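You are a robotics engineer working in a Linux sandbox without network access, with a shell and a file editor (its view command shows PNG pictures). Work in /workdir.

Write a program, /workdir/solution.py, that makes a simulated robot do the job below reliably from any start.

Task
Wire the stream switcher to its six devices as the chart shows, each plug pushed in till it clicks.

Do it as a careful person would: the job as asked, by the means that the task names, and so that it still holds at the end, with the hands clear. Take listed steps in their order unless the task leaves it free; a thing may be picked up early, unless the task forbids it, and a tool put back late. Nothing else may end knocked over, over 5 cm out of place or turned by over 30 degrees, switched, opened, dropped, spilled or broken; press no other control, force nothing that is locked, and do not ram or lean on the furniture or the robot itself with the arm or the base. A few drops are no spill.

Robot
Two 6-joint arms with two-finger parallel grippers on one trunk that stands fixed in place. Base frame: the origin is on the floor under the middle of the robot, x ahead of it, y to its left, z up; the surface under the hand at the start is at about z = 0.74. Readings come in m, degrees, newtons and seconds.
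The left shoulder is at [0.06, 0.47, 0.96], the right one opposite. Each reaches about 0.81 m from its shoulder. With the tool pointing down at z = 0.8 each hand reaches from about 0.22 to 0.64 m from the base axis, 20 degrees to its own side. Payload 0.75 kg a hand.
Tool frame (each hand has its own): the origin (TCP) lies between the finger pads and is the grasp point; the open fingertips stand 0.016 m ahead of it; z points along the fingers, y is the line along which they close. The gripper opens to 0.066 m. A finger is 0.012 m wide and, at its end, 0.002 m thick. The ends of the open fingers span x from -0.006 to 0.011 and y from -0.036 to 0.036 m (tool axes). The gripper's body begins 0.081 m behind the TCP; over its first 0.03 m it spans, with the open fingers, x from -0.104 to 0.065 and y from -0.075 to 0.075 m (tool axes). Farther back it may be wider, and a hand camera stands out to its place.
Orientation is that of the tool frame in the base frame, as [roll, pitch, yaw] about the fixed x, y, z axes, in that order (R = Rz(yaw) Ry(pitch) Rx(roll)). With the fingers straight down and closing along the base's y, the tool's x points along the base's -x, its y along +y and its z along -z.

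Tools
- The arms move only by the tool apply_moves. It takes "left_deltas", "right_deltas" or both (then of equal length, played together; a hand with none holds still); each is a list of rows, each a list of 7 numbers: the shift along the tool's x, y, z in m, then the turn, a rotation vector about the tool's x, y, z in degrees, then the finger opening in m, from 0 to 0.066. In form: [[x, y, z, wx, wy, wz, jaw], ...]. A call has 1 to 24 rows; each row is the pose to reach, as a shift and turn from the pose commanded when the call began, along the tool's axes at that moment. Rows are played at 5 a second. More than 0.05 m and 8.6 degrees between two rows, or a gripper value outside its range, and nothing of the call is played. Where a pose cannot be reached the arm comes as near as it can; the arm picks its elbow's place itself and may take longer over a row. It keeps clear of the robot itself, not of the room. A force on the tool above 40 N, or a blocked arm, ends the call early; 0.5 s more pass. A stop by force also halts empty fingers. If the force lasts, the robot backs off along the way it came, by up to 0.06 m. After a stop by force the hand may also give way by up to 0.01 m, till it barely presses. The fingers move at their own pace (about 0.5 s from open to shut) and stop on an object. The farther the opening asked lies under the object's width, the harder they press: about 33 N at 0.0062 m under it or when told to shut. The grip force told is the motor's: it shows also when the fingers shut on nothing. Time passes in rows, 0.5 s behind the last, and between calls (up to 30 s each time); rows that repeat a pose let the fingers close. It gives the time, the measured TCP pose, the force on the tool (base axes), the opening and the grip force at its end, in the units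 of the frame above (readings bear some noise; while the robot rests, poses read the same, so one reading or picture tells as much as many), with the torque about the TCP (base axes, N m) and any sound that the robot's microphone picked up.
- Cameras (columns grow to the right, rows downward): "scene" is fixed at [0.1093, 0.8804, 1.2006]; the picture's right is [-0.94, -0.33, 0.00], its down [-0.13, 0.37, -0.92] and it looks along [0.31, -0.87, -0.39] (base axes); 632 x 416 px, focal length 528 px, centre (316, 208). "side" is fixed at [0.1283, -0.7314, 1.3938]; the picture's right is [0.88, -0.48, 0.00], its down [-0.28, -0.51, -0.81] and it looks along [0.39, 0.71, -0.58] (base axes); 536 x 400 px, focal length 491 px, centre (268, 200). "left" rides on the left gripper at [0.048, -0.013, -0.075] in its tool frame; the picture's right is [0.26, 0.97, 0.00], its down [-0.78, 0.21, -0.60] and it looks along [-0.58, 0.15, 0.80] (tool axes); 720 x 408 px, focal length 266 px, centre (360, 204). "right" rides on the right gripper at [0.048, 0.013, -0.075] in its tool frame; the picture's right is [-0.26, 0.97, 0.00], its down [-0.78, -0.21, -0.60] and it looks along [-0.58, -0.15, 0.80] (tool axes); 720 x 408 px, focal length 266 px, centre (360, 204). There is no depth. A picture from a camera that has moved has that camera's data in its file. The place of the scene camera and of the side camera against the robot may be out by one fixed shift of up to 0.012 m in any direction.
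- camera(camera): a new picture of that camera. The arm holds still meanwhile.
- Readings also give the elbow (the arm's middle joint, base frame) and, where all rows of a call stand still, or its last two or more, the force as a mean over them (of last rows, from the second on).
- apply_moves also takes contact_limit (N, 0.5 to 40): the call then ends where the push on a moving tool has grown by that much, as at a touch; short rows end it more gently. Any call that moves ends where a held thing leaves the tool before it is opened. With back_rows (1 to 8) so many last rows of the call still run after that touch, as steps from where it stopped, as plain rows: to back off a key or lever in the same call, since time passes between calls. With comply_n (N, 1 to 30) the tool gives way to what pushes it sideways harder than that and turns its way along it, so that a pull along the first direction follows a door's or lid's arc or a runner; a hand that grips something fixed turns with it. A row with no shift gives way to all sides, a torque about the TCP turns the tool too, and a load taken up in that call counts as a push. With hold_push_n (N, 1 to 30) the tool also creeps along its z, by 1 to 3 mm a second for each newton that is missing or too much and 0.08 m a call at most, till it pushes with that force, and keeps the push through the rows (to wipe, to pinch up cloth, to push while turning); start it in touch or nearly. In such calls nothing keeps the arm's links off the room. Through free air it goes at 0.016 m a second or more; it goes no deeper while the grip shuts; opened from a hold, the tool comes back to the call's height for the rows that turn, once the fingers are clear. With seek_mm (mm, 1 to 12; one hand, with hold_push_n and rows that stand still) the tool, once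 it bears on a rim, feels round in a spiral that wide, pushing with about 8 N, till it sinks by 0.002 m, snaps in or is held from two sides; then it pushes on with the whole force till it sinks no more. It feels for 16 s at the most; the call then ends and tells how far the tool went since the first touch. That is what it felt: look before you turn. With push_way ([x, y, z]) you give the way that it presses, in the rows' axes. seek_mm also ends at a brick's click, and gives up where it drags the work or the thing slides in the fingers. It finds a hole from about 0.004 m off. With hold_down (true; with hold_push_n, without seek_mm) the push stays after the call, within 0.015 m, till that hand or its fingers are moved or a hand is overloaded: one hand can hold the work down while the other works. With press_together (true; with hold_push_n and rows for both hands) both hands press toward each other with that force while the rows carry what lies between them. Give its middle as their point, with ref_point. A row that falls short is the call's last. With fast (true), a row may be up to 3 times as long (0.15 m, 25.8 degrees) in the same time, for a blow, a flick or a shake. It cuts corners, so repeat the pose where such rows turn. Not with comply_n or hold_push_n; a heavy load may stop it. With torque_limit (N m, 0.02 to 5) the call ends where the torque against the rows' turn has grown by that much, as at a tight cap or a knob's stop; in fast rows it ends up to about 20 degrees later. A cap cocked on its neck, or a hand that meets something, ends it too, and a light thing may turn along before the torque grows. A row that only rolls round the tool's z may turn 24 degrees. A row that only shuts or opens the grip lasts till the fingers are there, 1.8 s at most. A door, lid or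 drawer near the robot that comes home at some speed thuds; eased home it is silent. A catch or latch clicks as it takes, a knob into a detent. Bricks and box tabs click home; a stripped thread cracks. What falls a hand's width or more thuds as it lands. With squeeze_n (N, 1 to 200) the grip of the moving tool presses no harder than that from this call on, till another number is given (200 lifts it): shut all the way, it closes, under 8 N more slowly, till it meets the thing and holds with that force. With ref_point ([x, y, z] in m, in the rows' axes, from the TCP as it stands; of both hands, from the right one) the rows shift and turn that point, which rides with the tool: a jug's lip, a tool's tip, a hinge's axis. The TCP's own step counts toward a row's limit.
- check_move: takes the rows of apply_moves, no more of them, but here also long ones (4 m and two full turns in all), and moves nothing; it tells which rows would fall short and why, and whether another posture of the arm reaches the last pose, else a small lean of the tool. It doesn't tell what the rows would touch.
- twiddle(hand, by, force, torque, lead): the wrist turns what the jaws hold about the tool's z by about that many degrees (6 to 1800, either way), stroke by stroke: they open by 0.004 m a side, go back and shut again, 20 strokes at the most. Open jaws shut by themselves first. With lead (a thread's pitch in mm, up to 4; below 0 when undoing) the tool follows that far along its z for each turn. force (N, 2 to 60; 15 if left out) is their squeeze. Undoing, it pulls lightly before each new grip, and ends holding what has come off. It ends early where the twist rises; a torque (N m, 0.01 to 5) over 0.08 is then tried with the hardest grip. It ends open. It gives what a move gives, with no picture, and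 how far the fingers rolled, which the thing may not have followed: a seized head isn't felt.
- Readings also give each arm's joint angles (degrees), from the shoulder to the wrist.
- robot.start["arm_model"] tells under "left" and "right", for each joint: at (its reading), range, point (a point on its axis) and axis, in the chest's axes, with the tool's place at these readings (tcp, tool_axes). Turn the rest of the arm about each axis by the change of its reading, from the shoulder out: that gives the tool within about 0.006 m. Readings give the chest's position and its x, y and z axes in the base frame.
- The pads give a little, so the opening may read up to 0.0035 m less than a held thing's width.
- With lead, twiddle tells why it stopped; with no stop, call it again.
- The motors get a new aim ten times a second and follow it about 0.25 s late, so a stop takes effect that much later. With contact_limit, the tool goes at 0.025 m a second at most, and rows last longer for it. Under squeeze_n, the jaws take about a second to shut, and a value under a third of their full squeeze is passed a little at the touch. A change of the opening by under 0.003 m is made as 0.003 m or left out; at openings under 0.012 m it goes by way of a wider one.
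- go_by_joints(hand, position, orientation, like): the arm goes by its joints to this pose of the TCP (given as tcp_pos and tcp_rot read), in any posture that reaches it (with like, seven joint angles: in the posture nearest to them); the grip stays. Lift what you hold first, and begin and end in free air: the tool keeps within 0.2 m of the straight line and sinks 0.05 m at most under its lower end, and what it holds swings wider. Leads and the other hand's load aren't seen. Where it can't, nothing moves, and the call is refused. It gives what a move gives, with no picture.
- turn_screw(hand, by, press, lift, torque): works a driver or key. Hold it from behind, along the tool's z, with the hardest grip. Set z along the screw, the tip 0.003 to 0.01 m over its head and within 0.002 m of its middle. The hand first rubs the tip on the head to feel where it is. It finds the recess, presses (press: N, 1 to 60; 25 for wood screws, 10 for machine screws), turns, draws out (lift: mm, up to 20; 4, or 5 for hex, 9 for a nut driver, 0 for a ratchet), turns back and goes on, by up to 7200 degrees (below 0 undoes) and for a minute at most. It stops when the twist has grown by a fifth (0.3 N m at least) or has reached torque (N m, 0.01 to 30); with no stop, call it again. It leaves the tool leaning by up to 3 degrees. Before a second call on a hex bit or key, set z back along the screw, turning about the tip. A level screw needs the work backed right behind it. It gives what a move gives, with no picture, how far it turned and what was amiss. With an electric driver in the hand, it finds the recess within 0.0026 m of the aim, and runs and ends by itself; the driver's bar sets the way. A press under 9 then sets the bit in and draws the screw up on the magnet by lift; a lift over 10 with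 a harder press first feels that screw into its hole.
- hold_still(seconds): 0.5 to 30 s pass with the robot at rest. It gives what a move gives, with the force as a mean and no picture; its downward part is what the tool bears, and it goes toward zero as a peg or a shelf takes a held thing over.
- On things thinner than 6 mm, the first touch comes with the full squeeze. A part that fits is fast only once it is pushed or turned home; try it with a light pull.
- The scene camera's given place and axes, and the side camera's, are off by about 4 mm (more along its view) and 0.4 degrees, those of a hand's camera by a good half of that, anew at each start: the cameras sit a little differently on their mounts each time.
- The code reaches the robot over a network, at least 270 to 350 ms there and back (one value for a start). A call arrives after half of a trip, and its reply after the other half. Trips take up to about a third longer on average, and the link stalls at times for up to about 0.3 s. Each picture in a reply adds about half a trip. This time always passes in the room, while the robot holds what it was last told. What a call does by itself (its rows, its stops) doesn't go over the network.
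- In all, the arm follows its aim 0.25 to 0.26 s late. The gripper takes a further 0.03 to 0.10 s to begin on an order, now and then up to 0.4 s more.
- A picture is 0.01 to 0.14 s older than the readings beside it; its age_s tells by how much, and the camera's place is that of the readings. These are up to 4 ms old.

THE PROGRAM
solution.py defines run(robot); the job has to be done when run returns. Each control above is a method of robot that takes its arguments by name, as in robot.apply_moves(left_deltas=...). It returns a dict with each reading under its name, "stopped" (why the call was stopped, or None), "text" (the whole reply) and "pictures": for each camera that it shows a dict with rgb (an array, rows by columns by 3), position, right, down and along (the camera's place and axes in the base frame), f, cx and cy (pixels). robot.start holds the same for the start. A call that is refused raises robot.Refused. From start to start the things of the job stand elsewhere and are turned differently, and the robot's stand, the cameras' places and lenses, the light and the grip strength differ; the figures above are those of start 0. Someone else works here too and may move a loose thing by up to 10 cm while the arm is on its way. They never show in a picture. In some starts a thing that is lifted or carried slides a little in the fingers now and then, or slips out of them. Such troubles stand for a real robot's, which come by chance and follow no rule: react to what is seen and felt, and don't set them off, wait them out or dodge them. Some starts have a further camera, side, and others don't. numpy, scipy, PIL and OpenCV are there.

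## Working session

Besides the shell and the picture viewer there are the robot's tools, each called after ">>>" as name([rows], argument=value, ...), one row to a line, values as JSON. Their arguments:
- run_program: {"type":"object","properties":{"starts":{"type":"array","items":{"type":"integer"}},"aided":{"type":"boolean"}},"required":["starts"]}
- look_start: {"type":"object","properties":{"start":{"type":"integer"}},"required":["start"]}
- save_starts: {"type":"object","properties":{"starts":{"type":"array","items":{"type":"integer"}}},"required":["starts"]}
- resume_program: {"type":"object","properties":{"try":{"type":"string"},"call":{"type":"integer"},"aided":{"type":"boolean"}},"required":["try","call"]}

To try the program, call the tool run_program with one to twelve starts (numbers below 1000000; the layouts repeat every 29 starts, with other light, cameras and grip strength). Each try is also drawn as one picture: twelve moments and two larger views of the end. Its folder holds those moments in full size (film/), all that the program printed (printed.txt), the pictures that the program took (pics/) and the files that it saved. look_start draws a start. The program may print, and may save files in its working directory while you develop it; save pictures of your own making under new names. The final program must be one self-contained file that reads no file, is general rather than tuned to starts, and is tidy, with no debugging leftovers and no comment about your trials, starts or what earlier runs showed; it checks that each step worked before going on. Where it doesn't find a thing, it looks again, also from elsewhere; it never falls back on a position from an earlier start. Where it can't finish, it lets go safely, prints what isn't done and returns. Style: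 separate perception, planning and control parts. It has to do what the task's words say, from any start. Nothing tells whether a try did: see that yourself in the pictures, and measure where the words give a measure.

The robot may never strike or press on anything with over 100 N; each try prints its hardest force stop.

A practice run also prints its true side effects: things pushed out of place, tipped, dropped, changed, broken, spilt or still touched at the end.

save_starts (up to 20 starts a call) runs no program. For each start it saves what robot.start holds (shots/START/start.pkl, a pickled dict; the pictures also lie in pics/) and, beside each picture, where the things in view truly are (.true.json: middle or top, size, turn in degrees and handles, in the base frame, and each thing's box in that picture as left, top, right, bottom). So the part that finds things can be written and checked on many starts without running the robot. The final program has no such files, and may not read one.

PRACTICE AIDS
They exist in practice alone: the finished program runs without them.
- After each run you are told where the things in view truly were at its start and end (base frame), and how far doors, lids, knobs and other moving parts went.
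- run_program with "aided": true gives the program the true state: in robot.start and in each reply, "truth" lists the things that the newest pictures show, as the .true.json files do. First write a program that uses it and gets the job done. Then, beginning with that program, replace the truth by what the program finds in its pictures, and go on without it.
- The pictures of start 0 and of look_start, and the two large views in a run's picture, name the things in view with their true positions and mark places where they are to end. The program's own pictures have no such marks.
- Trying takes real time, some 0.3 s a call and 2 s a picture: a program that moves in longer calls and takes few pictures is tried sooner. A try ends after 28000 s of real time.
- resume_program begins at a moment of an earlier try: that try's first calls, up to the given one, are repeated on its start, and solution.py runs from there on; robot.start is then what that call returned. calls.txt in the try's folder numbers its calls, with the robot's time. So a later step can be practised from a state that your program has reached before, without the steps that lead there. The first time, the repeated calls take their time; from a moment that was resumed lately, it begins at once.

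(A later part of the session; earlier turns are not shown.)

```bash
cd /workdir && cat dev/hooks.py dev/lib.py dev/sum.sh dev/pecks.sh dev/t21.py dev/t22.py dev/top.py dev/show.py; ls runs
```

```text
# ---- dev hooks
import pickle as _pk, traceback as _tb, time as _time
_LOG = []; _N = [0]
np.set_printoptions(precision=4, suppress=True, linewidth=200)
_DBG = open('dbg.txt', 'w')
def dbg(*a): print(*a, file=_DBG, flush=True)
def _f(T): return f"{(T[:3,3]*1e3).round(1)}{np.degrees(Rotation.from_matrix(T[:3,:3]).as_euler('xyz')).round(1)}"
def _p(p): return f"{p.colour[0]}({p.pose[0,3]*1e3:.0f},{p.pose[1,3]*1e3:.0f},{np.degrees(heading_of(p.pose)):.0f})"
def _o(o): return f"{(o[:3]*1e3).round(1)}{np.degrees(o[3:]).round(1)}"
def note(kind, *a):
    if kind == 'push': dbg(f"    push {a[0]} ff{a[1].round(0)} fc{a[2].round(0)} {_o(a[3])} {'in' if a[4] else ''} u{a[5]*1e3:.1f}")
    elif kind == 'lined': dbg(f"   lined h{a[0]} {_o(a[1])}")
    elif kind == 'route':
        r = a[2]; dbg(f"== #{_N[0]} {a[0]} {_p(a[1])} z{middle_of(a[1])[2]*1e3:.0f} s{a[1].share:.2f}", r and f"{r.grip.hand} lean{np.degrees(r.grip.lean):.0f} back{r.grip.back*1e3:.0f} gap{r.gap*1e3:.0f} pull{r.pull*1e3:.0f} {r.spot and _p(r.spot)}")
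    elif kind == 'tasks': dbg('  map', ' '.join(_p(p) + ('*' if a[0].is_fresh(p) else '') for p in sum(a[0].loose.values(), [])), '|', ' '.join(f"{t.plug.colour[0]}>{t.box[:2]}{task_cost(a[0], t):.1f}" for t in a[1]))
    else: dbg('!!', f'#{_N[0]}', kind, *a)
_call = Rig.call
def _lcall(self, control, **a):
    _N[0] += 1
    try: r = _call(self, control, **a)
    except self.robot.Refused as e: dbg('!! refused', control, str(e)[:200]); raise
    if control == 'camera':
        if r.get('heard'): dbg('!! heard in camera', r['heard'])
        return r
    extra = [l for l in r['text'].split('\n') if not l.startswith(('left_', 'right_', 'chest', 'time', 'left joints allow', 'right joints allow', 'stops so far', 'stopped in'))]
    _LOG.append(dict(kind='call', n=_N[0], control=control, args=a, reply={k: v for k, v in r.items() if k not in ('pictures',)},
                     aim={h: x.aim for h, x in self.arms.items()}, pose={h: x.pose for h, x in self.arms.items()}))
    h = a.get('hand') or ('left' if 'left_deltas' in a else 'right')
    dbg(f"  #{_N[0]} t{r['time']:.0f} {h[0]}{control[0]} {(self.arms[h].pose[:3, 3]*1e3).round(1)} F{r[h+'_contact_force']} w{r[h+'_gripper_width']*1e3:.1f} {'STOP ' + r['stopped'][15:130] if r['stopped'] else ''} {str(extra)[:200] if extra else ''}")
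    return r
Rig.call = _lcall
_look = Arm.look
def _llook(self, *a):
    before = Estimate(*[x.copy() for x in self.rig.survey.estimate])
    s = _look(self, *a); S = self.rig.survey; s.n = _N[0]
    _LOG.append(dict(kind='look', n=_N[0], hand=s.hand, joints=s.joints, jaw=s.jaw, cam=S.camera(s), mount=S.mount(s.hand), tool=S.tool_in(s), fits=s.fits,
                     boxes={b: S.box(b) for b in S.known}, before=tuple(before), known=list(S.known), plugs=[]))
    if self.held: _LOG[-1]['plugs'].append((self.held.colour, inverse(S.mount(s.hand)) @ self.held.pose)); _LOG[-1]['held'] = tuple(self.held)
    dbg(f"  look {s.n}", {k[:3]: round(v, 2) for k, v in s.fits.items()}, (S.part(a[0]) * [1e3, 1e3, 57.3]).round(1) if a else '',
        f"held {_f(self.held.pose)} s{self.held.share:.2f} b{self.held.blur:.2f}{' slid' if self.held is self.grasped else ''}" if self.held else '')
    return s
Arm.look = _llook
def _last(): return [e for e in _LOG if e['kind'] == 'look'][-1]
_update = Table.update
def _lupdate(self, s):
    _update(self, s); e = _last(); e['scan'] = True; e['seated'] = set(self.seated)
    e['plugs'] += [(p.colour, inverse(e['cam']) @ p.pose) for p in sum(self.loose.values(), []) if self.is_fresh(p)]
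Table.update = _lupdate
_fit = fit_plug
def fit_plug(sight, camera, plug, drift, reaches=(8, 5, 3, 2)):
    p = _fit(sight, camera, plug, drift, reaches)
    if drift is NEW_VIEW or reaches[0] in (16, 10):
        _last()['plugs'].append((p.colour, inverse(camera) @ p.pose)); dbg(f"    fit{reaches[0]} {_f(p.pose)} s{p.share:.2f} seen{p.seen:.2f} b{p.blur:.2f} from {_f(plug.pose)}")
    return p
_run = run
def run(robot):
    t = _time.time()
    try: _run(robot)
    except Exception: dbg(_tb.format_exc()); print("EXC", _tb.format_exc()[-300:])
    finally: _pk.dump(_LOG, open('log.pkl', 'wb')); dbg('real', round(_time.time() - t), 'cpu', round(_time.process_time()))
import glob, pickle, sys, time, json
sys.path.insert(0,'/workdir/dev')
_src=''.join(open(f).read() for f in sorted(glob.glob('/workdir/src/p*.py')))
open('/tmp/_lib.py','w').write(_src)
exec(compile(_src,'/tmp/_lib.py','exec'))
from util import start, runpics, gain
from mont import mont
np.set_printoptions(precision=4,suppress=True,linewidth=200)
def new_survey(st):
    chains={h:Chain(st,h) for h in HANDS}
    mounts={h:inverse(read_pose(st,h))@Sight(h,st['pictures'][h],None,0).read_pose for h in HANDS}
    return Survey(chains,mounts)
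def old_sights(run):
    return [Sight(p['hand'],p,np.radians(p['q'])[[0,1,3,4,5,6]],p['jaw']) for p in runpics(run) if p['hand'] in HANDS]
def canvas(s,k=2,g=1.3):
    return cv2.resize(gain(s.rgb,g),None,fx=k,fy=k,interpolation=cv2.INTER_CUBIC)
def dots(im,px,c,k=2):
    for p in px:
        if abs(p).max()<3000: cv2.circle(im,tuple(int(v) for v in np.round((p*k-0.5)*16)),10,c,-1,cv2.LINE_AA,4)
def draw_boxes(im,S,s,k=2):
    w=inverse(S.camera(s))
    for b in S.known:
        for o,sg in box_outlines(s,b,w@S.box(b)): dots(im,o[1],(0,255,0),k)
def surveyed(run):
    """survey on an old run; returns survey and sights with .cam"""
    st=start(int(run.split('start')[1])); S=new_survey(st); P=old_sights(run)
    if len(P)>40:
        order=[21,45,4,5,3,2,1,0]+list(range(6,12))+[28,29,27,26,25,24]+list(range(30,36))
    else: order=range(len(P))
    for h in HANDS:
        s=Sight(h,st['pictures'][h],np.radians(st[h+'_joint angles'])[[0,1,3,4,5,6]],st[h+'_gripper_width'])
        if len(P)<=40: S.begin(s); print('fingers',S.fit_fingers(s))
    out=[]
    for rep in range(2):
      for i in order:
        s=P[i]; S.begin(s)
        if i in(21,45) and len(P)>40:
            if not rep: S.fit_fingers(s)
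            S.begin(s); sh={}
        elif s.hand not in S.locked:
            if not S.lock(s): continue
            sh={}
        else: sh=S.update(s)
        if S.known: S.discover(s,[b for b in BOXES if b not in S.known])
        s.cam=S.camera(s); s.tool=S.tool_in(s); s.sh=sh; s.mount=S.mount(s.hand)
        if rep: out.append(s)
    return S,out
def load_sv(run):
    L=pickle.load(open(f'/tmp/sv_{run}.pkl','rb')); out=[]
    for d in L[:-1]:
        s=Sight(d['hand'],dict(rgb=d['rgb'],f=266.,cx=360.,cy=204.,right=[1,0,0],down=[0,1,0],along=[0,0,1],position=[0,0,0]),None,d['jaw']); s.cam=d['cam']; s.hidden=d['hidden']; s.sh=d['sh']; out.append(s)
    return out,L[-1]
def draw_plug(im,s,colour,pose,k=2,c=(0,255,255)):
    for pc in plug_pieces(colour): dots(im,s.outline(pc,pose,3)[1],c,k)
from util import loadpic
def log(run):
    L=pickle.load(open(f'/workdir/runs/{run}/log.pkl','rb'))
    F=sorted((f for f in glob.glob(f'/workdir/runs/{run}/pics/*.png') if not f.split('/')[-1].startswith('000_') and f.endswith(('left.png','right.png'))),key=lambda f:int(f.split('/')[-1].split('_')[0]))
    for e,f in zip([e for e in L if e['kind']=='look'],F): e['file']=f; assert e['hand'] in f
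    return L
def sight_of(run,e):
    s=Sight(e['hand'],loadpic(e['file']),e['joints'],e['jaw'])
    s.cam=e['cam']; s.mount=e['mount']; s.tool=e['tool']; s.sh=e['fits']; s.n=e['n']; s.boxes=e['boxes']
    s.hidden=s.cover(finger_pieces(s.jaw),inverse(s.mount),3); return s
def sights(run,dz=0):
    P=[sight_of(run,e) for e in log(run) if e["kind"]=="look"]
    for s in P: s.cam=raised(s.cam,dz)
    return P
def state_at(run,n):
    """survey as it was before the first look after call n"""
    L=[e for e in log(run) if e['kind']=='look']; S=new_survey(start(int(run.split('start')[1])%29))
    e=next(e for e in L if e['n']>=n); S.estimate=Estimate(*[x.copy() for x in e['before']]); S.known=list(e['known']); S.locked=set(HANDS)
    return S,e
#!/bin/bash
# summary of a run
python3 - "$@" <<'P'
import sys,re
for run in sys.argv[1:]:
    print('#####',run); line=''
    for l in open(f'/workdir/runs/{run}/dbg.txt'):
        l=l.rstrip()
        if l.startswith('=='): print(line) if line else 0; line=l[3:].replace("('","").replace("', '",":").replace("')","").replace(' None','')+' |'
        elif l.startswith('   lined'): line+=' '+l.split()[1]
        elif 'snap' in l or 'click' in l: m=re.search(r'F\[(.*?)\]',l); line+=' SNAP'+(f"{sum(float(x)**2 for x in m.group(1).split(','))**.5:.0f}" if m else '')
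        elif 'pop' in l or 'thud' in l: line+=' POP' if 'pop' in l else ' THUD'
        elif 'STOP' in l: line+=' STOP'
        elif l.startswith('!!'): line+=' '+re.sub(r"setback \(.*?\) ",'',l)[:70]
        elif l.startswith(('real','Traceback')): line+=' '+l
    print(line)
P
#!/bin/bash
python3 - "$@" <<'P'
import sys,re
for run in sys.argv[1:]:
    print('#####',run); last=None; held=''; out=[]
    def flush():
        global out
        if sum('lined' in o for o in out)>1: print('\n'.join(out))
        out=[]
    for l in open(f'/workdir/runs/{run}/dbg.txt'):
        l=l.rstrip()
        if 'held [' in l: held=l[l.index('{'):]
        if l.startswith('=='): flush(); out=[l[:100]]; last=None
        elif l.startswith('   lined'):
            if last: out[-1]+=' ->'+last
            out.append(l+' '+held); last=None
        elif l.startswith('    push'): last=l[8:]
        elif 'snap' in l: out[-1]+=' SNAP after'+str(last)
    flush()
P
from lib import *
# held fits: tight vs loose on logged pinch pictures and later ones
def squared(plug):
    m=(plug.pose@MIDDLE)[:3,3]; a=plug.pose[:3,0]
    R=np.eye(4); ang=np.arctan2(a[2],-a[0]); R=inverse(leaning(ang)); R[:3,3]=[m[0],0,m[2]]
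    return plug._replace(pose=R@inverse(MIDDLE))
def pit(p): a=p.pose[:3,0]; return np.degrees(np.arctan2(a[2],-a[0]))
G=UNITS*[3,0.6,0.4,1.2,0.8,1.5,0.3]; LO=UNITS*[4,0.6,3,1.2,6,1.5,0.3]
for run in sys.argv[1:]:
  prev=None; L=[e for e in log(run) if e['kind']=='look']; k=9
  for e in L:
    if 'held' not in e and e['jaw']<0.0205 and e['jaw']>0.005 and e['plugs'] and not e.get('scan'):
        s=sight_of(run,e); c,T=e['plugs'][-1]; old=Plug(c,s.mount@T)
        pc,pT=prev['plugs'][-1]; W=prev['cam']@pT; seen=Plug(c,W); flat=lying(c,*W[:2,3],heading_of(W))
        g=squared(flat._replace(pose=inverse(s.tool)@flat.pose))
        t=fit_plug(s,s.mount,g,G,(10,6,4,3,2))
        ls=[fit_plug(s,s.mount,g._replace(pose=g.pose@MIDDLE@frame(turn=(0,a*DEG,0))@inverse(MIDDLE)),LO,(10,6,4,3,2)) for a in (0,-6,6)]
        l=max(ls,key=lambda p:p.share)
        def dz(p):
            d=tip_of(p)[:3,3]-tip_of(t)[:3,3]; ray=tip_of(t)[:3,3]-s.mount[:3,3]; ray/=length(ray); up=t.pose[:3,2]; ax=t.pose[:3,0]
            al=d@ax/(ray@ax); return f"along{al*1e3:5.1f} perp{(d-al*ray)@up*1e3:5.1f} z{d@up*1e3:5.1f} y{d[1]*1e3:5.1f}"
        a=W[:3,0]
        print(f"{e['n']:4d} {c[:3]} seen dz{(middle_of(seen)[2]-middle_of(flat)[2])*1e3:4.1f} p{-np.degrees(np.arcsin(a[2])):5.1f} | tight s{t.share:.2f} b{t.blur:5.2f} dp{pit(t)-pit(g):5.1f} y{t.pose[1,3]*1e3:4.1f}| loose s{l.share:.2f} b{l.blur:5.2f} dp{pit(l)-pit(g):5.1f} {dz(l)} | old {dz(old)}")
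    prev=e
from lib import *
exec(open('t21.py').read().split('G=UNITS')[0].split('\n',2)[2])
LO=UNITS*[3,0.6,1.5,1.2,5,1.5,0.3]
for arg in sys.argv[1:]:
  run,r=arg.split(':'); lo,hi=map(int,r.split('-'))
  for e in log(run):
    if e['kind']=='look' and lo<=e['n']<=hi and e['plugs'] and e['jaw']<0.02:
        s=sight_of(run,e); c,T=e['plugs'][-1]; g=squared(Plug(c,s.mount@T)); out=''
        for a in (0,-6,6):
            l=fit_plug(s,s.mount,g._replace(pose=g.pose@MIDDLE@frame(turn=(0,a*DEG,0))@inverse(MIDDLE)),LO,(10,6,4,3,2))
            d=(inverse(tip_of(g))@tip_of(l))[:3,3]*1e3
            out+=f" | s{l.share:.2f} b{l.blur:5.2f} p{pit(l):5.1f} tip{d.round(1)}"
        print(e['n'],f"old p{pit(g):5.1f}",out)
  print()
from lib import *
# top.py run n1,n2,.. : top-down mosaic of the scan pictures up to each n (newest on top)
ims=[];lb=[]
for arg in sys.argv[1:]:
  run,ns=arg.split(':'); L=[e for e in log(run) if e['kind']=='look' and e.get('scan')]
  for n in map(int,ns.split(',')):
    x0=L[0]['boxes']['switcher'][0,3]; res=0.0012
    X,Y=np.meshgrid(np.arange(x0+0.05,x0-0.30,-res),np.arange(0.52,-0.48,-res),indexing='ij')
    out=np.zeros(X.shape+(3,),np.uint8)
    for e in [e for e in L if e['n']<=n][-10:]:
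        s=sight_of(run,e); P=place(inverse(s.cam),np.dstack([X,Y,0*X+TABLE+0.008])); px=s.project(P)
        ok=s.shows(px,s.hidden)&(P[...,2]>0.03)&(length(P)<0.40)
        g=min(2.2,170/np.percentile(s.grey,85)); im=gain(sample(s.rgb,px),g); out[ok]=im[ok]
    for d in (0,0.05,0.1,0.15,0.2): r=int((0.05+d)/res); out[r,::6]=(0,255,255)
    ims.append(out); lb.append(run[4:]+' '+str(e['n']))
mont(ims,'/workdir/view/a.png',2,1,labels=lb)
from lib import *
# show.py cols scale run:n1,n2,.. : the first look at or after each n, whole picture
cols=int(sys.argv[1]); scale=float(sys.argv[2]); ims=[];lb=[]
for arg in sys.argv[3:]:
    run,ns=arg.split(':'); L=[e for e in log(run) if e['kind']=='look']
    for n in ns.split(','):
        e=next(e for e in L if e['n']>=int(n))
        s=sight_of(run,e); g=min(2.2,170/np.percentile(s.grey,85)); im=canvas(s,1,g)
        for c,T in e.get('plugs',[]): draw_plug(im,s,c,T,1)
        for b,T in e['boxes'].items():
            for o,sg in box_outlines(s,b,inverse(s.cam)@T): dots(im,o[1][::2],(0,255,0),1)
        ims.append(np.ascontiguousarray(im[::-1,::-1])); lb.append(run[9:]+' '+str(e['n']))
mont(ims,'/workdir/view/a.png',cols,scale,labels=lb)
003_start0
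004_start0
005_start0
006_start1
006_start15
006_start2
007_start0
008_start0
008_start17
008_start3
008_start8
009_start0
009_start17
010_start0
010_start5
011_start0
012_start0
013_start0
013_start17
014_start0
014_start17
```

View /workdir/start0/pics/000_side.png

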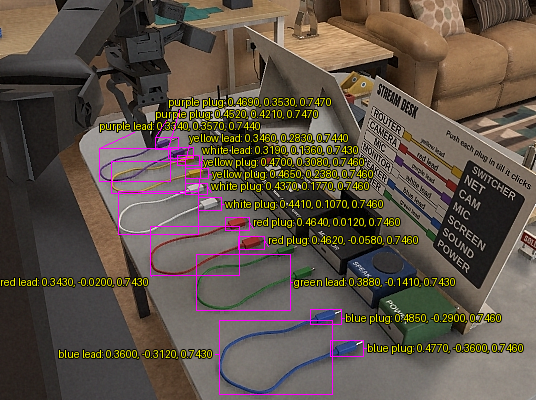

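```bash
cd /workdir && dev/sum.sh 014_start0 014_start17 013_start0 013_start17; cd dev; python3 top.py 014_start0:80,400,700,1000
```

```text
##### 014_start0
#41 switcher:yellow y(497,251,-2) z746 s1.00 left lean31 back18 gap7 pull0 | !! #45 the plug is not where it was seen
#50 switcher:blue b(496,-301,-8) z746 s1.00 right lean31 back18 gap7 pull0 | h0 SNAP15
#87 speaker:blue b(467,-326,-64) z745 s1.00 right lean31 back18 gap7 pull0 | h0 SNAP17
#124 power:green g(520,-194,-5) z746 s1.00 right lean22 back18 gap7 pull0 | h0 SNAP18
#166 switcher:green g(572,-110,19) z747 s0.68 right lean31 back18 gap7 pull0 | STOP !! #178 something keeps the fingers from the plug
#182 switcher:green g(576,-108,23) z747 s0.85 right lean43 back18 gap7 pull0 | !! #191 something keeps the fingers from the plug
#196 router:yellow y(493,298,-6) z747 s1.00 left lean22 back18 gap7 pull0 | h0 SNAP29
#242 switcher:yellow y(488,222,-40) z747 s1.00 left lean28 back18 gap7 pull0 | h0 h0 SNAP22
#284 monitor:white w(462,100,2) z746 s0.93 left lean31 back18 gap7 pull0 w(463,38,0) |
#301 monitor:white w(467,32,-7) z747 s0.80 right lean31 back18 gap4 pull0 | h0 SNAP20
#342 switcher:white w(434,86,-115) z744 s0.79 |
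#342 switcher:white w(434,86,-115) z744 s0.79 |
#342 camera:red r(483,3,-3) z746 s1.00 left lean31 back18 gap7 pull0 | h0 h0 SNAP19
#395 switcher:red r(472,112,-44) z744 s0.97 left lean31 back18 gap7 pull0 | h0 h0 SNAP31
#449 switcher:green g(568,-109,38) z747 s1.00 |
#452 switcher:purple p(525,449,43) z746 s1.00 left lean31 back18 gap2 pull0 | h0 h0 h0.9 h-0.9 h0 h1.7 h-1.7 h0.5 h-0.5 h2.5 !! #533 the plug does not go in
#542 mic:purple p(494,375,58) z745 s0.65 left lean31 back18 gap7 pull0 | h0 SNAP21
#594 switcher:purple p(468,41,-26) z746 s1.00 left lean31 back18 gap7 pull0 | h0 h0 h0.9 h-0.9 h0 h1.7 h-1.7 h0.5 h-0.5 h2.5 SNAP24
#727 switcher:white w(392,85,79) z743 s0.84 right lean46 back24 gap7 pull0 | h0 h0 h0.9 SNAP13
#797 switcher:green g(568,-109,40) z747 s1.00 | real 1480 cpu 71
##### 014_start17
#39 router:yellow y(507,303,14) z747 s1.00 left lean22 back18 gap7 pull0 | h0 SNAP21
#76 switcher:yellow y(521,222,-34) z746 s1.00 left lean25 back18 gap7 pull0 | h0 SNAP22
#118 power:green g(411,-198,-24) z746 s1.00 right lean31 back18 gap7 pull0 | h0 h0 h0.9 h-0.9 SNAP15
#186 switcher:green g(444,-119,63) z746 s1.00 right lean31 back18 gap7 pull0 | h0 SNAP22
#227 switcher:blue b(463,-236,2) z746 s1.00 right lean31 back18 gap7 pull0 | h0 SNAP17
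#259 speaker:blue b(467,-292,-58) z746 s1.00 right lean31 back18 gap7 pull0 | h0 SNAP20
#295 monitor:white w(500,104,7) z746 s0.95 left lean31 back18 gap7 pull0 w(419,58,0) |
#312 monitor:white w(426,48,-17) z746 s0.95 left lean31 back18 gap7 pull0 w(459,-14,0) |
#329 switcher:white w(492,174,7) z745 s0.91 left lean31 back18 gap7 pull0 | POP !! #338 stopped in row 9 (left hand): the force on the tool passed its
#347 switcher:purple p(458,326,-19) z748 s0.94 left lean19 back18 gap2 pull51 | h0 h0 h0.9 h-0.9 STOP h0 h1.7 h-1.7 h0.5 h-0.5 h2.5 !! #520 the plug does not go in
#530 mic:purple p(443,404,54) z747 s1.00 left lean31 back18 gap7 pull0 | h0 SNAP18
#573 switcher:purple p(456,49,-46) z747 s1.00 left lean31 back18 gap7 pull0 | h0 h0 h0.9 h-0.9 h0 STOP h1.7 !! #680 the socket is not where it was seen STOP
#690 monitor:white w(461,-19,-19) z747 s0.97 right lean31 back12 gap7 pull25 | !! #706 the socket is not where it was seen STOP
#716 switcher:purple p(436,37,9) z750 s0.98 left lean31 back18 gap2 pull0 | !! #732 the socket is not where it was seen
#742 camera:red r(413,19,2) z744 s1.00 left lean25 back18 gap7 pull0 | h0 SNAP23
#780 switcher:red r(437,-4,-62) z746 s1.00 left lean31 back18 gap7 pull0 | !! #792 something keeps the fingers from the plug
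#796 switcher:red r(419,18,-69) z746 s1.00 left lean25 back18 gap7 pull0 | !! #811 the socket is not where it was seen
#821 switcher:red r(479,52,-37) z746 s1.00 left lean31 back18 gap7 pull0 | !! #842 the socket is not where it was seen
#851 switcher:red r(499,57,-39) z745 s1.00 left lean31 back28 gap2 pull0 | STOP STOP STOP STOP h0 STOP STOP STOP STOP STOP STOP STOP h0 STOP STOP STOP STOP STOP STOP STOP h0.9 STOP STOP STOP h-0.9 STOP STOP POP STOP STOP STOP STOP h0 STOP STOP STOP STOP STOP h1.7 STOP STOP STOP STOP STOP STOP STOP h-1.7 STOP STOP STOP STOP STOP STOP STOP h0.5 STOP STOP STOP STOP STOP STOP STOP h-0.5 STOP STOP STOP STOP STOP h2.5 !! #972 the plug does not go in
#981 monitor:white w(544,22,-96) z746 s0.72 |
#981 monitor:white w(544,22,-96) z746 s0.72 |
#981 switcher:white w(552,96,84) z746 s0.68 |
#981 switcher:purple p(536,107,-4) z749 s0.97 left lean31 back18 gap4 pull24 | !! #997 the socket is not where it was seen real 2785 cpu 98
##### 013_start0
== yellow switcher |
== purple mic |
== blue speaker | SNAP36
== green switcher |
##### 013_start17
== yellow switcher |
== purple mic | SNAP21
== blue speaker | SNAP20 POP
== green switcher |
```

View /workdir/view/a.png

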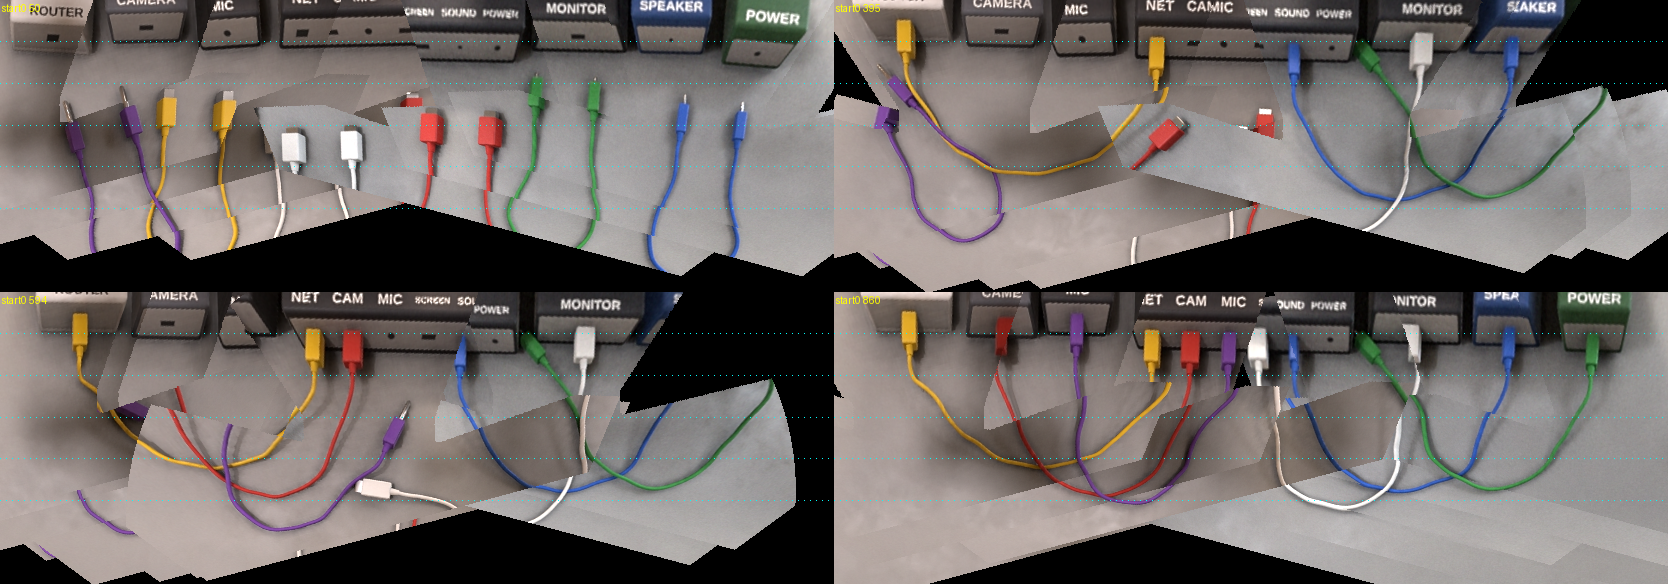

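```bash
cd /workdir && grep -ln "seek" dev/*.py old/*/*.py; grep -h -i "seek\|spiral\|felt" runs/*/dbg.txt runs/*/printed.txt 2>/dev/null | cut -c1-330 | head -30; dev/pecks.sh 014_start0 014_start17 | cut -c1-220 | head -70
```

```text
dev/x2.py
##### 014_start0
== #242 ('switcher', 'yellow') y(488,222,-40) z747 s1.00 left lean28 back18 gap7 pull0 None
   lined h0 [-3.4 -0.4 -0.3][-0.  -0.1  0. ] {'swi': 1.0} [553.   29.4  -1.3] held [-9.8 -0.1 20.4][ 179.7  -28.7 -180. ] s1.00 b0.24 -> 0 ff[0. 0. 0.] fc[ 3. -1.  0.] [-0.8 -2.1 -1.8][ 0.3  0.  -0.2]  u0.0
   lined h0 [-3.8 -0.8  0.3][-0.1  0.1 -0.2] {'swi': 1.0} [552.9  29.4  -1.3] held [-9.8 -0.1 20.4][179.8 -28.7 180. ] s1.00 b0.22 SNAP after 10 ff[12.  0.  1.] fc[14. -1.  1.] [ 8.4 -0.6  0.3][-0.2  0.3  0.5] in u5.4
== #342 ('camera', 'red') r(483,3,-3) z746 s1.00 left lean31 back18 gap7 pull0 None
   lined h0 [-2.7  0.7 -0.3][-0.  -0.   0.1] {'cam': 1.0} [569.9 319.8  -1.1] held [-8.7 -0.7 21.7][ 179.   -30.7 -178.5] s1.00 b0.25 -> 9 ff[10.  1.  1.] fc[16.  0. -1.] [ 3.  -0.7  1.1][-0.6 -0.1  0.1]  u0.0
   lined h0 [-3.5 -0.5  0.8][-0.   0.2  0.2] {'cam': 1.0} [571.3 319.5  -1.2] held [-9.  -0.6 21.1][ 179.7  -29.1 -179.1] s0.95 b0.26 SNAP after 6 ff[8. 0. 2.] fc[10. -1.  3.] [ 5.3 -0.8  1.2][-0.2  0.2 -0.4] in u2.1
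== #395 ('switcher', 'red') r(472,112,-44) z744 s0.97 left lean31 back18 gap7 pull0 None
   lined h0 [-3.3 -0.3  0.7][ 0.4 -0.1 -0. ] {'swi': 1.0} [553.3  29.6  -1.4] held [-7.7 -0.3 21.6][-178.9  -26.2 -179.6] s1.00 b0.29 -> 6 ff[10. -2.  1.] fc[ 6.  3. -0.] [-0.4 -1.3  0.6][-0.5 -0.1  0.2]  u0.0
   lined h0 [-3.3  0.  -0.1][-0.3 -0.  -0.1] {'swi': 1.0} [553.6  29.5  -1.3] held [-7.8 -0.3 21.1][-178.6  -24.5  179.9] s1.00 b0.32 SNAP after 10 ff[12. -0.  1.] fc[8. 3. 1.] [ 6.1 -0.4  0.5][-0.8 -0.2 -0.1] in u2.6
== #452 ('switcher', 'purple') p(525,449,43) z746 s1.00 left lean31 back18 gap2 pull0 None
   lined h0 [-4.3 -0.8  0.5][-0.1  0.2  0.4] {'swi': 1.0} [553.8  29.4  -1.4] held [-12.7  -0.7  23.5][ 175.2  -29.6 -170. ] s0.49 b-0.02 -> 3 ff[4. 0. 0.] fc[-0.  6.  1.] [-2.8 -2.  -1.6][-0.3  0.3 -0.4]  u0.0
   lined h0 [-3.3 -0.  -0.2][-0.   0.  -0.2] {'swi': 1.0} [553.9  29.2  -1.4] held [-12.6  -0.7  23.4][ 175.1  -29.6 -169.8] s0.51 b0.01 -> 0 ff[0. 0. 0.] fc[ 5. -3.  1.] [-3.2 -1.6 -2.3][0.2 0.5 0. ]  u0.2
   lined h0.9 [-3.  -0.8  0.7][ 0.1  0.  -0.2] {'swi': 1.0} [553.7  29.3  -1.4] held [-12.7  -0.7  23.5][ 175.   -29.6 -169.8] s0.46 b-0.01 -> 0 ff[0. 0. 0.] fc[ 3. -2. -1.] [-3.  -2.7 -1.7][ 0.1  0.4 -0.2]  u0.1
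   lined h-0.9 [-3.6  0.4 -0.4][-0.1 -0.1  0.1] {'swi': 1.0} [553.6  29.3  -1.4] held [-12.7  -0.7  23.5][ 175.   -29.7 -169.8] s0.49 b-0.02 -> 0 ff[0. 0. 0.] fc[ 5. -2. -0.] [-2.7 -1.5 -3. ][0.1 0.3 0.2]  u0.9
   lined h0 [-4.1 -0.2  0.5][ 0.1 -0.4 -0.1] {'swi': 1.0} [553.4  29.4  -1.4] held [-12.6  -0.8  23.4][ 174.9  -29.4 -169.5] s0.51 b0.03 -> 0 ff[0. 0. 0.] fc[ 4. -2. -0.] [-2.5 -2.4 -1.5][0.3 0.6 0.1]  u0.0
   lined h1.7 [-4.6 -0.2  1.9][-0.2  0.  -0. ] {'swi': 1.0} [553.4  29.5  -1.4] held [-12.5  -0.8  23.3][ 174.9  -29.4 -169.5] s0.51 b0.03 -> 0 ff[0. 0. 0.] fc[ 3. -1. -1.] [-2.8 -1.  -0.4][-0.1  0.6  0. ]  u0.0
   lined h-1.7 [-3.7 -0.4 -1.8][0.1 0.2 0.1] {'swi': 1.0} [553.3  29.4  -1.4] held [-12.6  -0.7  23.4][ 174.9  -29.5 -169.8] s0.50 b0.01 -> 2 ff[2. 0. 0.] fc[-11.  17.   1.] [-2.7 -2.4 -4.2][ 0.1  0.3 -0.1]  u1.0
   lined h0.5 [-4.9  0.3  0.7][ 0.2 -0.3 -0. ] {'swi': 1.0} [553.5  29.6  -1.4] held [-12.6  -0.8  23.4][ 175.   -29.4 -169.6] s0.51 b0.04 -> 0 ff[0. 0. 0.] fc[ 4. -2. -1.] [-2.7 -2.5 -1.1][-0.   0.8 -0. ]  u0.0
   lined h-0.5 [-4.6 -0.1 -1.1][-0.   0.1  0.2] {'swi': 1.0} [553.3  29.5  -1.4] held [-12.6  -0.7  23.4][ 175.   -29.6 -169.7] s0.54 b0.02 -> 2 ff[2. 0. 0.] fc[-11.  17.   1.] [-2.8 -2.5 -1.5][-0.   0.5 -0. ]  u0.1
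   lined h2.5 [-3.7 -0.1  2.6][0.  0.1 0.3] {'swi': 1.0} [553.3  29.6  -1.4] held [-12.7  -0.8  23.5][ 175.   -29.6 -169.7] s0.46 b-0.00
== #594 ('switcher', 'purple') p(468,41,-26) z746 s1.00 left lean31 back18 gap7 pull0 None
   lined h0 [-4.3 -0.2 -0.3][-0.1  0.1 -0.1] {'swi': 1.0} [553.9  29.2  -1.5] held [-9.6  0.5 21.4][-179.7  -32.6  179.5] s0.74 b-0.08 -> 4 ff[ 6. -1. -0.] fc[-2.  9.  2.] [ 0.5 -2.2 -1.1][-0.3  0.2 -0. ]  u0.2
   lined h0 [-3.8 -0.3  0.2][0.3 0.1 0. ] {'swi': 1.0} [554.   29.4  -1.5] held [-9.6  0.4 21.4][-179.6  -32.6  179.6] s0.77 b-0.07 -> 1 ff[0. 0. 0.] fc[-6.  9.  0.] [ 0.5 -3.3  0.6][-0.5  0.  -0.2]  u0.0
   lined h0.9 [-3.5 -0.1  0.3][-0.2  0.1  0.2] {'swi': 1.0} [553.8  29.4  -1.5] held [-9.6  0.4 21.4][-179.9  -32.5  179.6] s0.77 b-0.09 -> 4 ff[ 6. -1.  0.] fc[ 2.  7. -1.] [ 0.4 -3.4  0.8][-0.3  0.1 -0.1]  u0.2
   lined h-0.9 [-3.8 -0.2 -1.1][0.  0.2 0.5] {'swi': 1.0} [553.8  29.3  -1.5] held [-9.6  0.5 21.5][-179.7  -32.6  179.4] s0.77 b-0.11 -> 2 ff[2. 0. 0.] fc[0. 1. 1.] [ 0.5 -2.4 -1.8][ 0.   0.1 -0.4]  u0.0
   lined h0 [-3.6  0.1  0.6][-0.  -0.2 -0.5] {'swi': 1.0} [553.7  29.5  -1.5] held [-9.6  0.4 21.4][180.  -32.5 179.7] s0.77 b-0.08 -> 2 ff[2. 0. 0.] fc[1. 0. 1.] [ 0.9 -2.5 -0.4][-0.2  0.1 -0.3]  u0.0
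   lined h1.7 [-3.4 -0.1  1.5][-0.1 -0.1  0. ] {'swi': 1.0} [553.7  29.4  -1.5] held [-9.6  0.4 21.4][-179.8  -32.4  179.6] s0.77 b-0.09 -> 6 ff[10. -0.  0.] fc[ 6.  7. -1.] [ 1.  -1.   1.3][-0.2  0.5  0.5]  u0.0
   lined h-1.7 [-4.1 -0.1 -1.5][-0.3  0.1 -0.1] {'swi': 0.9} [553.6  29.5  -1.5] held [-9.5  0.5 21.3][-179.6  -32.4  179.2] s0.77 b-0.08 -> 6 ff[10. -3. -0.] fc[6. 3. 0.] [-1.4 -0.9 -6.4][-0.1  7.6  1.7]  u0.0
   lined h0.5 [-3.  -0.7  0.3][ 0.  -0.1 -0.1] {'swi': 1.0} [553.5  29.2  -1.5] held [-7.4  0.4 19.1][-178.   -39.8  177.1] s0.97 b-0.19 -> 6 ff[10. -3.  0.] fc[13. -3. -2.] [-1.6 -0.8  0.3][-0.  -0.3  0.3]  u0.0
   lined h-0.5 [-3.9 -0.  -0.5][ 0.  -0.2 -0.1] {'swi': 1.0} [553.6  28.9  -1.5] held [-7.5  0.4 19. ][-177.9  -39.3  177.1] s1.00 b-0.17 -> 0 ff[0. 0. 0.] fc[ 4. -2. -1.] [-2.6 -2.4 -2.2][0.6 0.5 0.4]  u0.0
   lined h2.5 [-2.7  0.4  2.3][-0.2  0.1 -0.2] {'swi': 1.0} [553.6  29.2  -1.5] held [-7.5  0.4 19. ][-177.9  -39.3  177.2] s1.00 b-0.18 SNAP after 14 ff[12. -1. -0.] fc[ 9. -1.  1.] [22.8  1.4  1.2][-0.4 -0.1  0.3] in u
== #727 ('switcher', 'white') w(392,85,79) z743 s0.84 right lean46 back24 gap7 pull0 None
   lined h0 [-3.5 -1.  -0.1][ 0.1 -0.1  0. ] {'swi': 1.0} [553.3  29.2  -1.4] held [-4.1 -0.1 27.4][179.6 -46.2 179.9] s0.86 b0.46 -> 6 ff[10.  3. -1.] fc[10.  1. -2.] [-1.7  2.  -0.3][-0.7 -0.2  0.5]  u0.0
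   lined h0 [-2.4 -0.4  0.4][-0.1 -0.2 -0.7] {'swi': 0.9} [554.8  27.5  -1.1] held [-4.1 -0.1 27.5][ 179.5  -46.1 -179.8] s0.86 b0.47 -> 7 ff[10.  1. -0.] fc[  4. -12.   0.] [2.8 1.1 0. ][0.2 0.  0.7]  u0.0
   lined h0.9 [-3.6 -0.1  1.3][0.1 0.  0.1] {'swi': 0.9} [554.6  28.   -1.2] held [-4.1 -0.1 27.5][ 179.5  -46.1 -179.8] s0.92 b0.46 SNAP after 8 ff[10.  4. -1.] fc[16. 10. -4.] [4.1 1.1 0.1][0.1 0.2 0.5] in u0.5
##### 014_start17
== #118 ('power', 'green') g(411,-198,-24) z746 s1.00 right lean31 back18 gap7 pull0 None
   lined h0 [-3.6  0.2 -0.3][ 0.2 -0.3  0.3] {'pow': 0.9} [ 544.8 -378.8  -10.2] held [-8.7 -0.1 20.9][-179.4  -29.9  179.8] s0.97 b-0.05 -> 5 ff[ 6. -1.  0.] fc[ 4. -1.  2.] [ 1.1 -3.8  0.7][ 0.   0.2 -3.9]  u0.0
   lined h0 [-2.1  0.6 -0.6][ 0.1  0.  -0.3] {'pow': 0.7} [ 548.7 -380.6   -7.9] held [-8.8 -0.2 21. ][-179.9  -30.  -180. ] s0.95 b-0.03 -> 0 ff[0. 0. 0.] fc[ 4. -0. -2.] [ 0.5  1.2 -2.8][-0.6  0.4 -0.2]  u0.0
   lined h0.9 [-4.  -0.3  0.1][ 0.2 -0.3 -0.1] {'pow': 0.7} [ 548.9 -381.2   -8.2] held [-8.8 -0.2 20.9][ 179.7  -29.8 -179.9] s0.93 b-0.08 -> 0 ff[0. 0. 0.] fc[5. 1. 1.] [-0.2  2.8 -0.7][-0.1  0.4  0. ]  u0.0
   lined h-0.9 [-3.6  0.7 -0.7][-0.3  0.2 -0.2] {'pow': 1.0} [ 548.7 -384.3   -8.2] held [-8.8 -0.3 20.9][ 179.7  -29.9 -179.8] s0.93 b-0.11 SNAP after 13 ff[8. 1. 2.] fc[ 6. -1.  2.] [  8.7 -12.7  -0.7][ 0.  -0.3 -2. ] 
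== #347 ('switcher', 'purple') p(458,326,-19) z748 s0.94 left lean19 back18 gap2 pull51 None
   lined h0 [-4.  -0.9 -0.2][-0.1 -0.   0.3] {'swi': 0.8} [548.3  43.2  -0.4] held [-17.1   0.6  18.3][-179.5  -16.9  179.2] s0.98 b1.05 -> 7 ff[10. -3.  0.] fc[12. -3.  0.] [ 2.6  0.4 -1.3][-0.2  0.2  0.9]  u0.0
   lined h0 [-3.6 -0.5 -0.1][-0.2 -0.  -0.2] {'swi': 0.8} [549.2  41.   -0.2] held [-17.1   0.8  18.1][-179.2  -16.6  178.9] s0.93 b1.14 -> 6 ff[10. -1.  1.] fc[ 7.  4. -2.] [ 2.7 -1.1 -0.3][-0.   0.4  0. ]  u0.0
   lined h0.9 [-4.3 -0.2  0.2][ 0.2 -0.1 -0.2] {'swi': 0.8} [549.4  41.2  -0.3] held [-17.1   0.5  18.2][-179.3  -16.7  179.5] s0.96 b1.13 -> 6 ff[10. -3.  1.] fc[ 18. -11.  -0.] [ 2.7 -0.6  1.1][-0.4  0.5  0.9]  u0.0
   lined h-0.9 [-3.6 -0.3 -1.2][-0.3  0.   0.1] {'swi': 0.8} [549.4  41.   -0.2] held [-16.9   0.6  18.1][-179.4  -16.5  179.1] s0.91 b1.12 -> 8 ff[12. -4.  1.] fc[ 4.  8. -1.] [ 3.5 -1.5 -2.5][-0.7  0.6  0.8] in u0.3
   lined h0 [-4.5 -0.2 -0.3][-0.2  0.2  0.3] {'swi': 0.8} [549.1  41.1  -0.1] held [-15.9   0.3  16.3][-178.9  -14.8  179.4] s0.98 b0.88 slid -> 6 ff[10. -3.  1.] fc[4. 6. 0.] [ 1.4 -0.3 -0.7][-0.4  0.4  0.6]  u0.0
   lined h1.7 [-3.5  0.5  1.1][-0.   0.3  0.2] {'swi': 0.8} [548.8  40.6  -0.2] held [-15.9   0.5  16.3][-179.7  -14.5  179.1] s0.98 b0.90 -> 6 ff[10. -3.  1.] fc[ 5.  2. -0.] [ 2.2 -1.1  0.8][-0.4  0.3  0.3]  u0.0
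   lined h-1.7 [-3.9  0.6 -1.7][-0.8 -0.2 -0. ] {'swi': 0.8} [548.8  41.2  -0.2] held [-15.6   0.3  15.8][-178.7  -14.6  179.3] s0.96 b0.99 -> 6 ff[10. -3.  0.] fc[12. -3. -1.] [ 2.  -1.6 -2.3][-0.4  0.4  0.3]  u0.0
   lined h0.5 [-4.  -0.5  0.7][-0.4 -0.1  0.2] {'swi': 0.8} [548.8  42.2  -0.2] held [-15.6   0.2  15.9][-178.5  -14.4  179.5] s0.94 b0.96 -> 7 ff[10. -1.  0.] fc[ 2. 10. -1.] [ 1.9  0.  -0. ][-0.2  1.   0.9]  u0.0
   lined h-0.5 [-3.6  0.6 -0.7][-0.3  0.2  0.3] {'swi': 0.8} [549.2  41.7  -0.2] held [-15.4   0.3  15.7][-178.8  -14.1  179.2] s0.98 b0.99 -> 7 ff[10.  2.  0.] fc[13.  2. -2.] [ 2.4  1.  -1.1][-0.5  0.1 -0. ]  u0.0
   lined h2.5 [-4.4  0.   2.3][-0.   0.1  0.2] {'swi': 0.9} [549.   40.8  -0.1] held [-15.5   0.1  15.7][-179.2  -13.6  180. ] s0.96 b0.99
== #573 ('switcher', 'purple') p(456,49,-46) z747 s1.00 left lean31 back18 gap7 pull0 None
   lined h0 [-3.8 -0.8  0.6][-0.2  0.1 -0.2] {'swi': 0.8} [549.5  39.7  -0.3] held [-11.4   0.2  21.9][179.  -32.7 179.5] s0.97 b-0.10 -> 5 ff[ 8. -2. -0.] fc[-0.  2.  1.] [ 0.3 -3.2  0.1][-0.3  0.1 -0.3]  u0.8
   lined h0 [-3.9 -0.9  0.4][ 0.2  0.1 -0.2] {'swi': 0.8} [549.8  39.6  -0.4] held [-11.5   0.3  21.9][179.3 -32.7 179.3] s0.97 b-0.12 -> 5 ff[ 8. -2.  1.] fc[-1.  6.  4.] [ 2.6 -3.9  2.9][-0.4 -0.8 -0.1]  u0.0
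   lined h0.9 [-3.6  0.4  0.5][-0.1 -0.2  0.3] {'swi': 0.9} [551.3  37.5  -1. ] held [-11.4   0.3  21.9][179.4 -32.6 179.2] s0.97 b-0.10 -> 3 ff[4. 0. 0.] fc[4. 1. 1.] [ 0.7 -2.2  2.4][-0.2  0.1 -0.6]  u0.0
   lined h-0.9 [-3.6 -0.6 -0.3][ 0.  -0.3  0.2] {'swi': 0.8} [551.6  37.3  -1. ] held [-11.4   0.3  21.8][179.2 -32.5 179.3] s0.97 b-0.10 -> 6 ff[10. -3.  0.] fc[ 7.  2. -0.] [-0.8 -0.8 -2.2][-0.5  0.3  0. ]  u0.0
   lined h0 [-3.   0.2 -0.8][0.  0.  0.1] {'swi': 0.9} [550.2  35.2  -0.5] held [-11.4   0.4  21.9][179.6 -32.5 178.8] s0.97 b-0.12 -> 20 ff[20. -0.  0.] fc[ 5. 14.  8.] [25.2 -0.6  1.5][-2.5  1.1 -0.2] in u0.0
   lined h1.7 [ 0.   4.1 -0.5][0.1 0.5 0.7] {'swi': 0} [549.5  33.6  -0.2] held [-9.3 -0.3 18.8][178.7 -33.8 179.3] s1.00 b-0.43
== #851 ('switcher', 'red') r(499,57,-39) z745 s1.00 left lean31 back28 gap2 pull0 None
   lined h0 [-56.7 -19.4  -3. ][-0.9  0.4 -4.7] {'swi': 0} [566.1  29.2 -12.8] held [-16.5  -0.3  30.4][179.6 -40.9 179.8] s0.90 b0.09
   lined h0 [-67.2  -8.   -1.8][ 0.1  0.2 -2.5] {'swi': 0} [566.1  29.2 -12.8] held [-16.8  -0.2  30.2][178.8 -40.8 178.9] s1.00 b0.08
   lined h0.9 [-73.4  -1.3  -0.8][-0.1  0.5 -1. ] {'swi': 0} [566.1  29.2 -12.8] held [-16.5  -0.2  30. ][180.  -41.  178.3] s1.00 b0.09
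   lined h-0.9 [-73.9   0.1  -1.4][ 0.   0.3 -0.2] {'swi': 0} [566.1  29.2 -12.8] held [-16.8  -0.   30.2][-179.6  -40.8  177.8] s0.96 b0.08
   lined h0 [-78.6  -2.5   0.7][-0.7  0.5 -0.5] {'swi': 0} [566.1  29.2 -12.8] held [-17.6   0.2  30.2][-179.3  -39.5  178.4] s0.96 b0.04 slid
   lined h1.7 [-78.2  -0.7   2.1][-0.3  0.1 -0.2] {'swi': 0} [566.1  29.2 -12.8] held [-17.5   0.2  30.3][-179.1  -39.6  178.6] s0.92 b0.04
   lined h-1.7 [-79.4  -0.4   0.5][-0.4 -0.1 -0.1] {'swi': 0} [566.1  29.2 -12.8] held [-17.5   0.2  30.4][-179.1  -39.7  178.8] s0.92 b0.03
   lined h0.5 [-67.    6.7   5.1][-0.4 -1.4  0.8] {'swi': 0.7} [570.9  31.  -10.3] held [-16.5  -0.4  30.1][179.8 -41.7 179.2] s1.00 b-0.01
   lined h-0.5 [-67.5   8.9   0.3][ 0.4 -0.3  1.6] {'swi': 0} [570.9  31.  -10.3] held [-16.   -0.5  30.4][179.9 -42.6 178.8] s1.00 b-0.03
```

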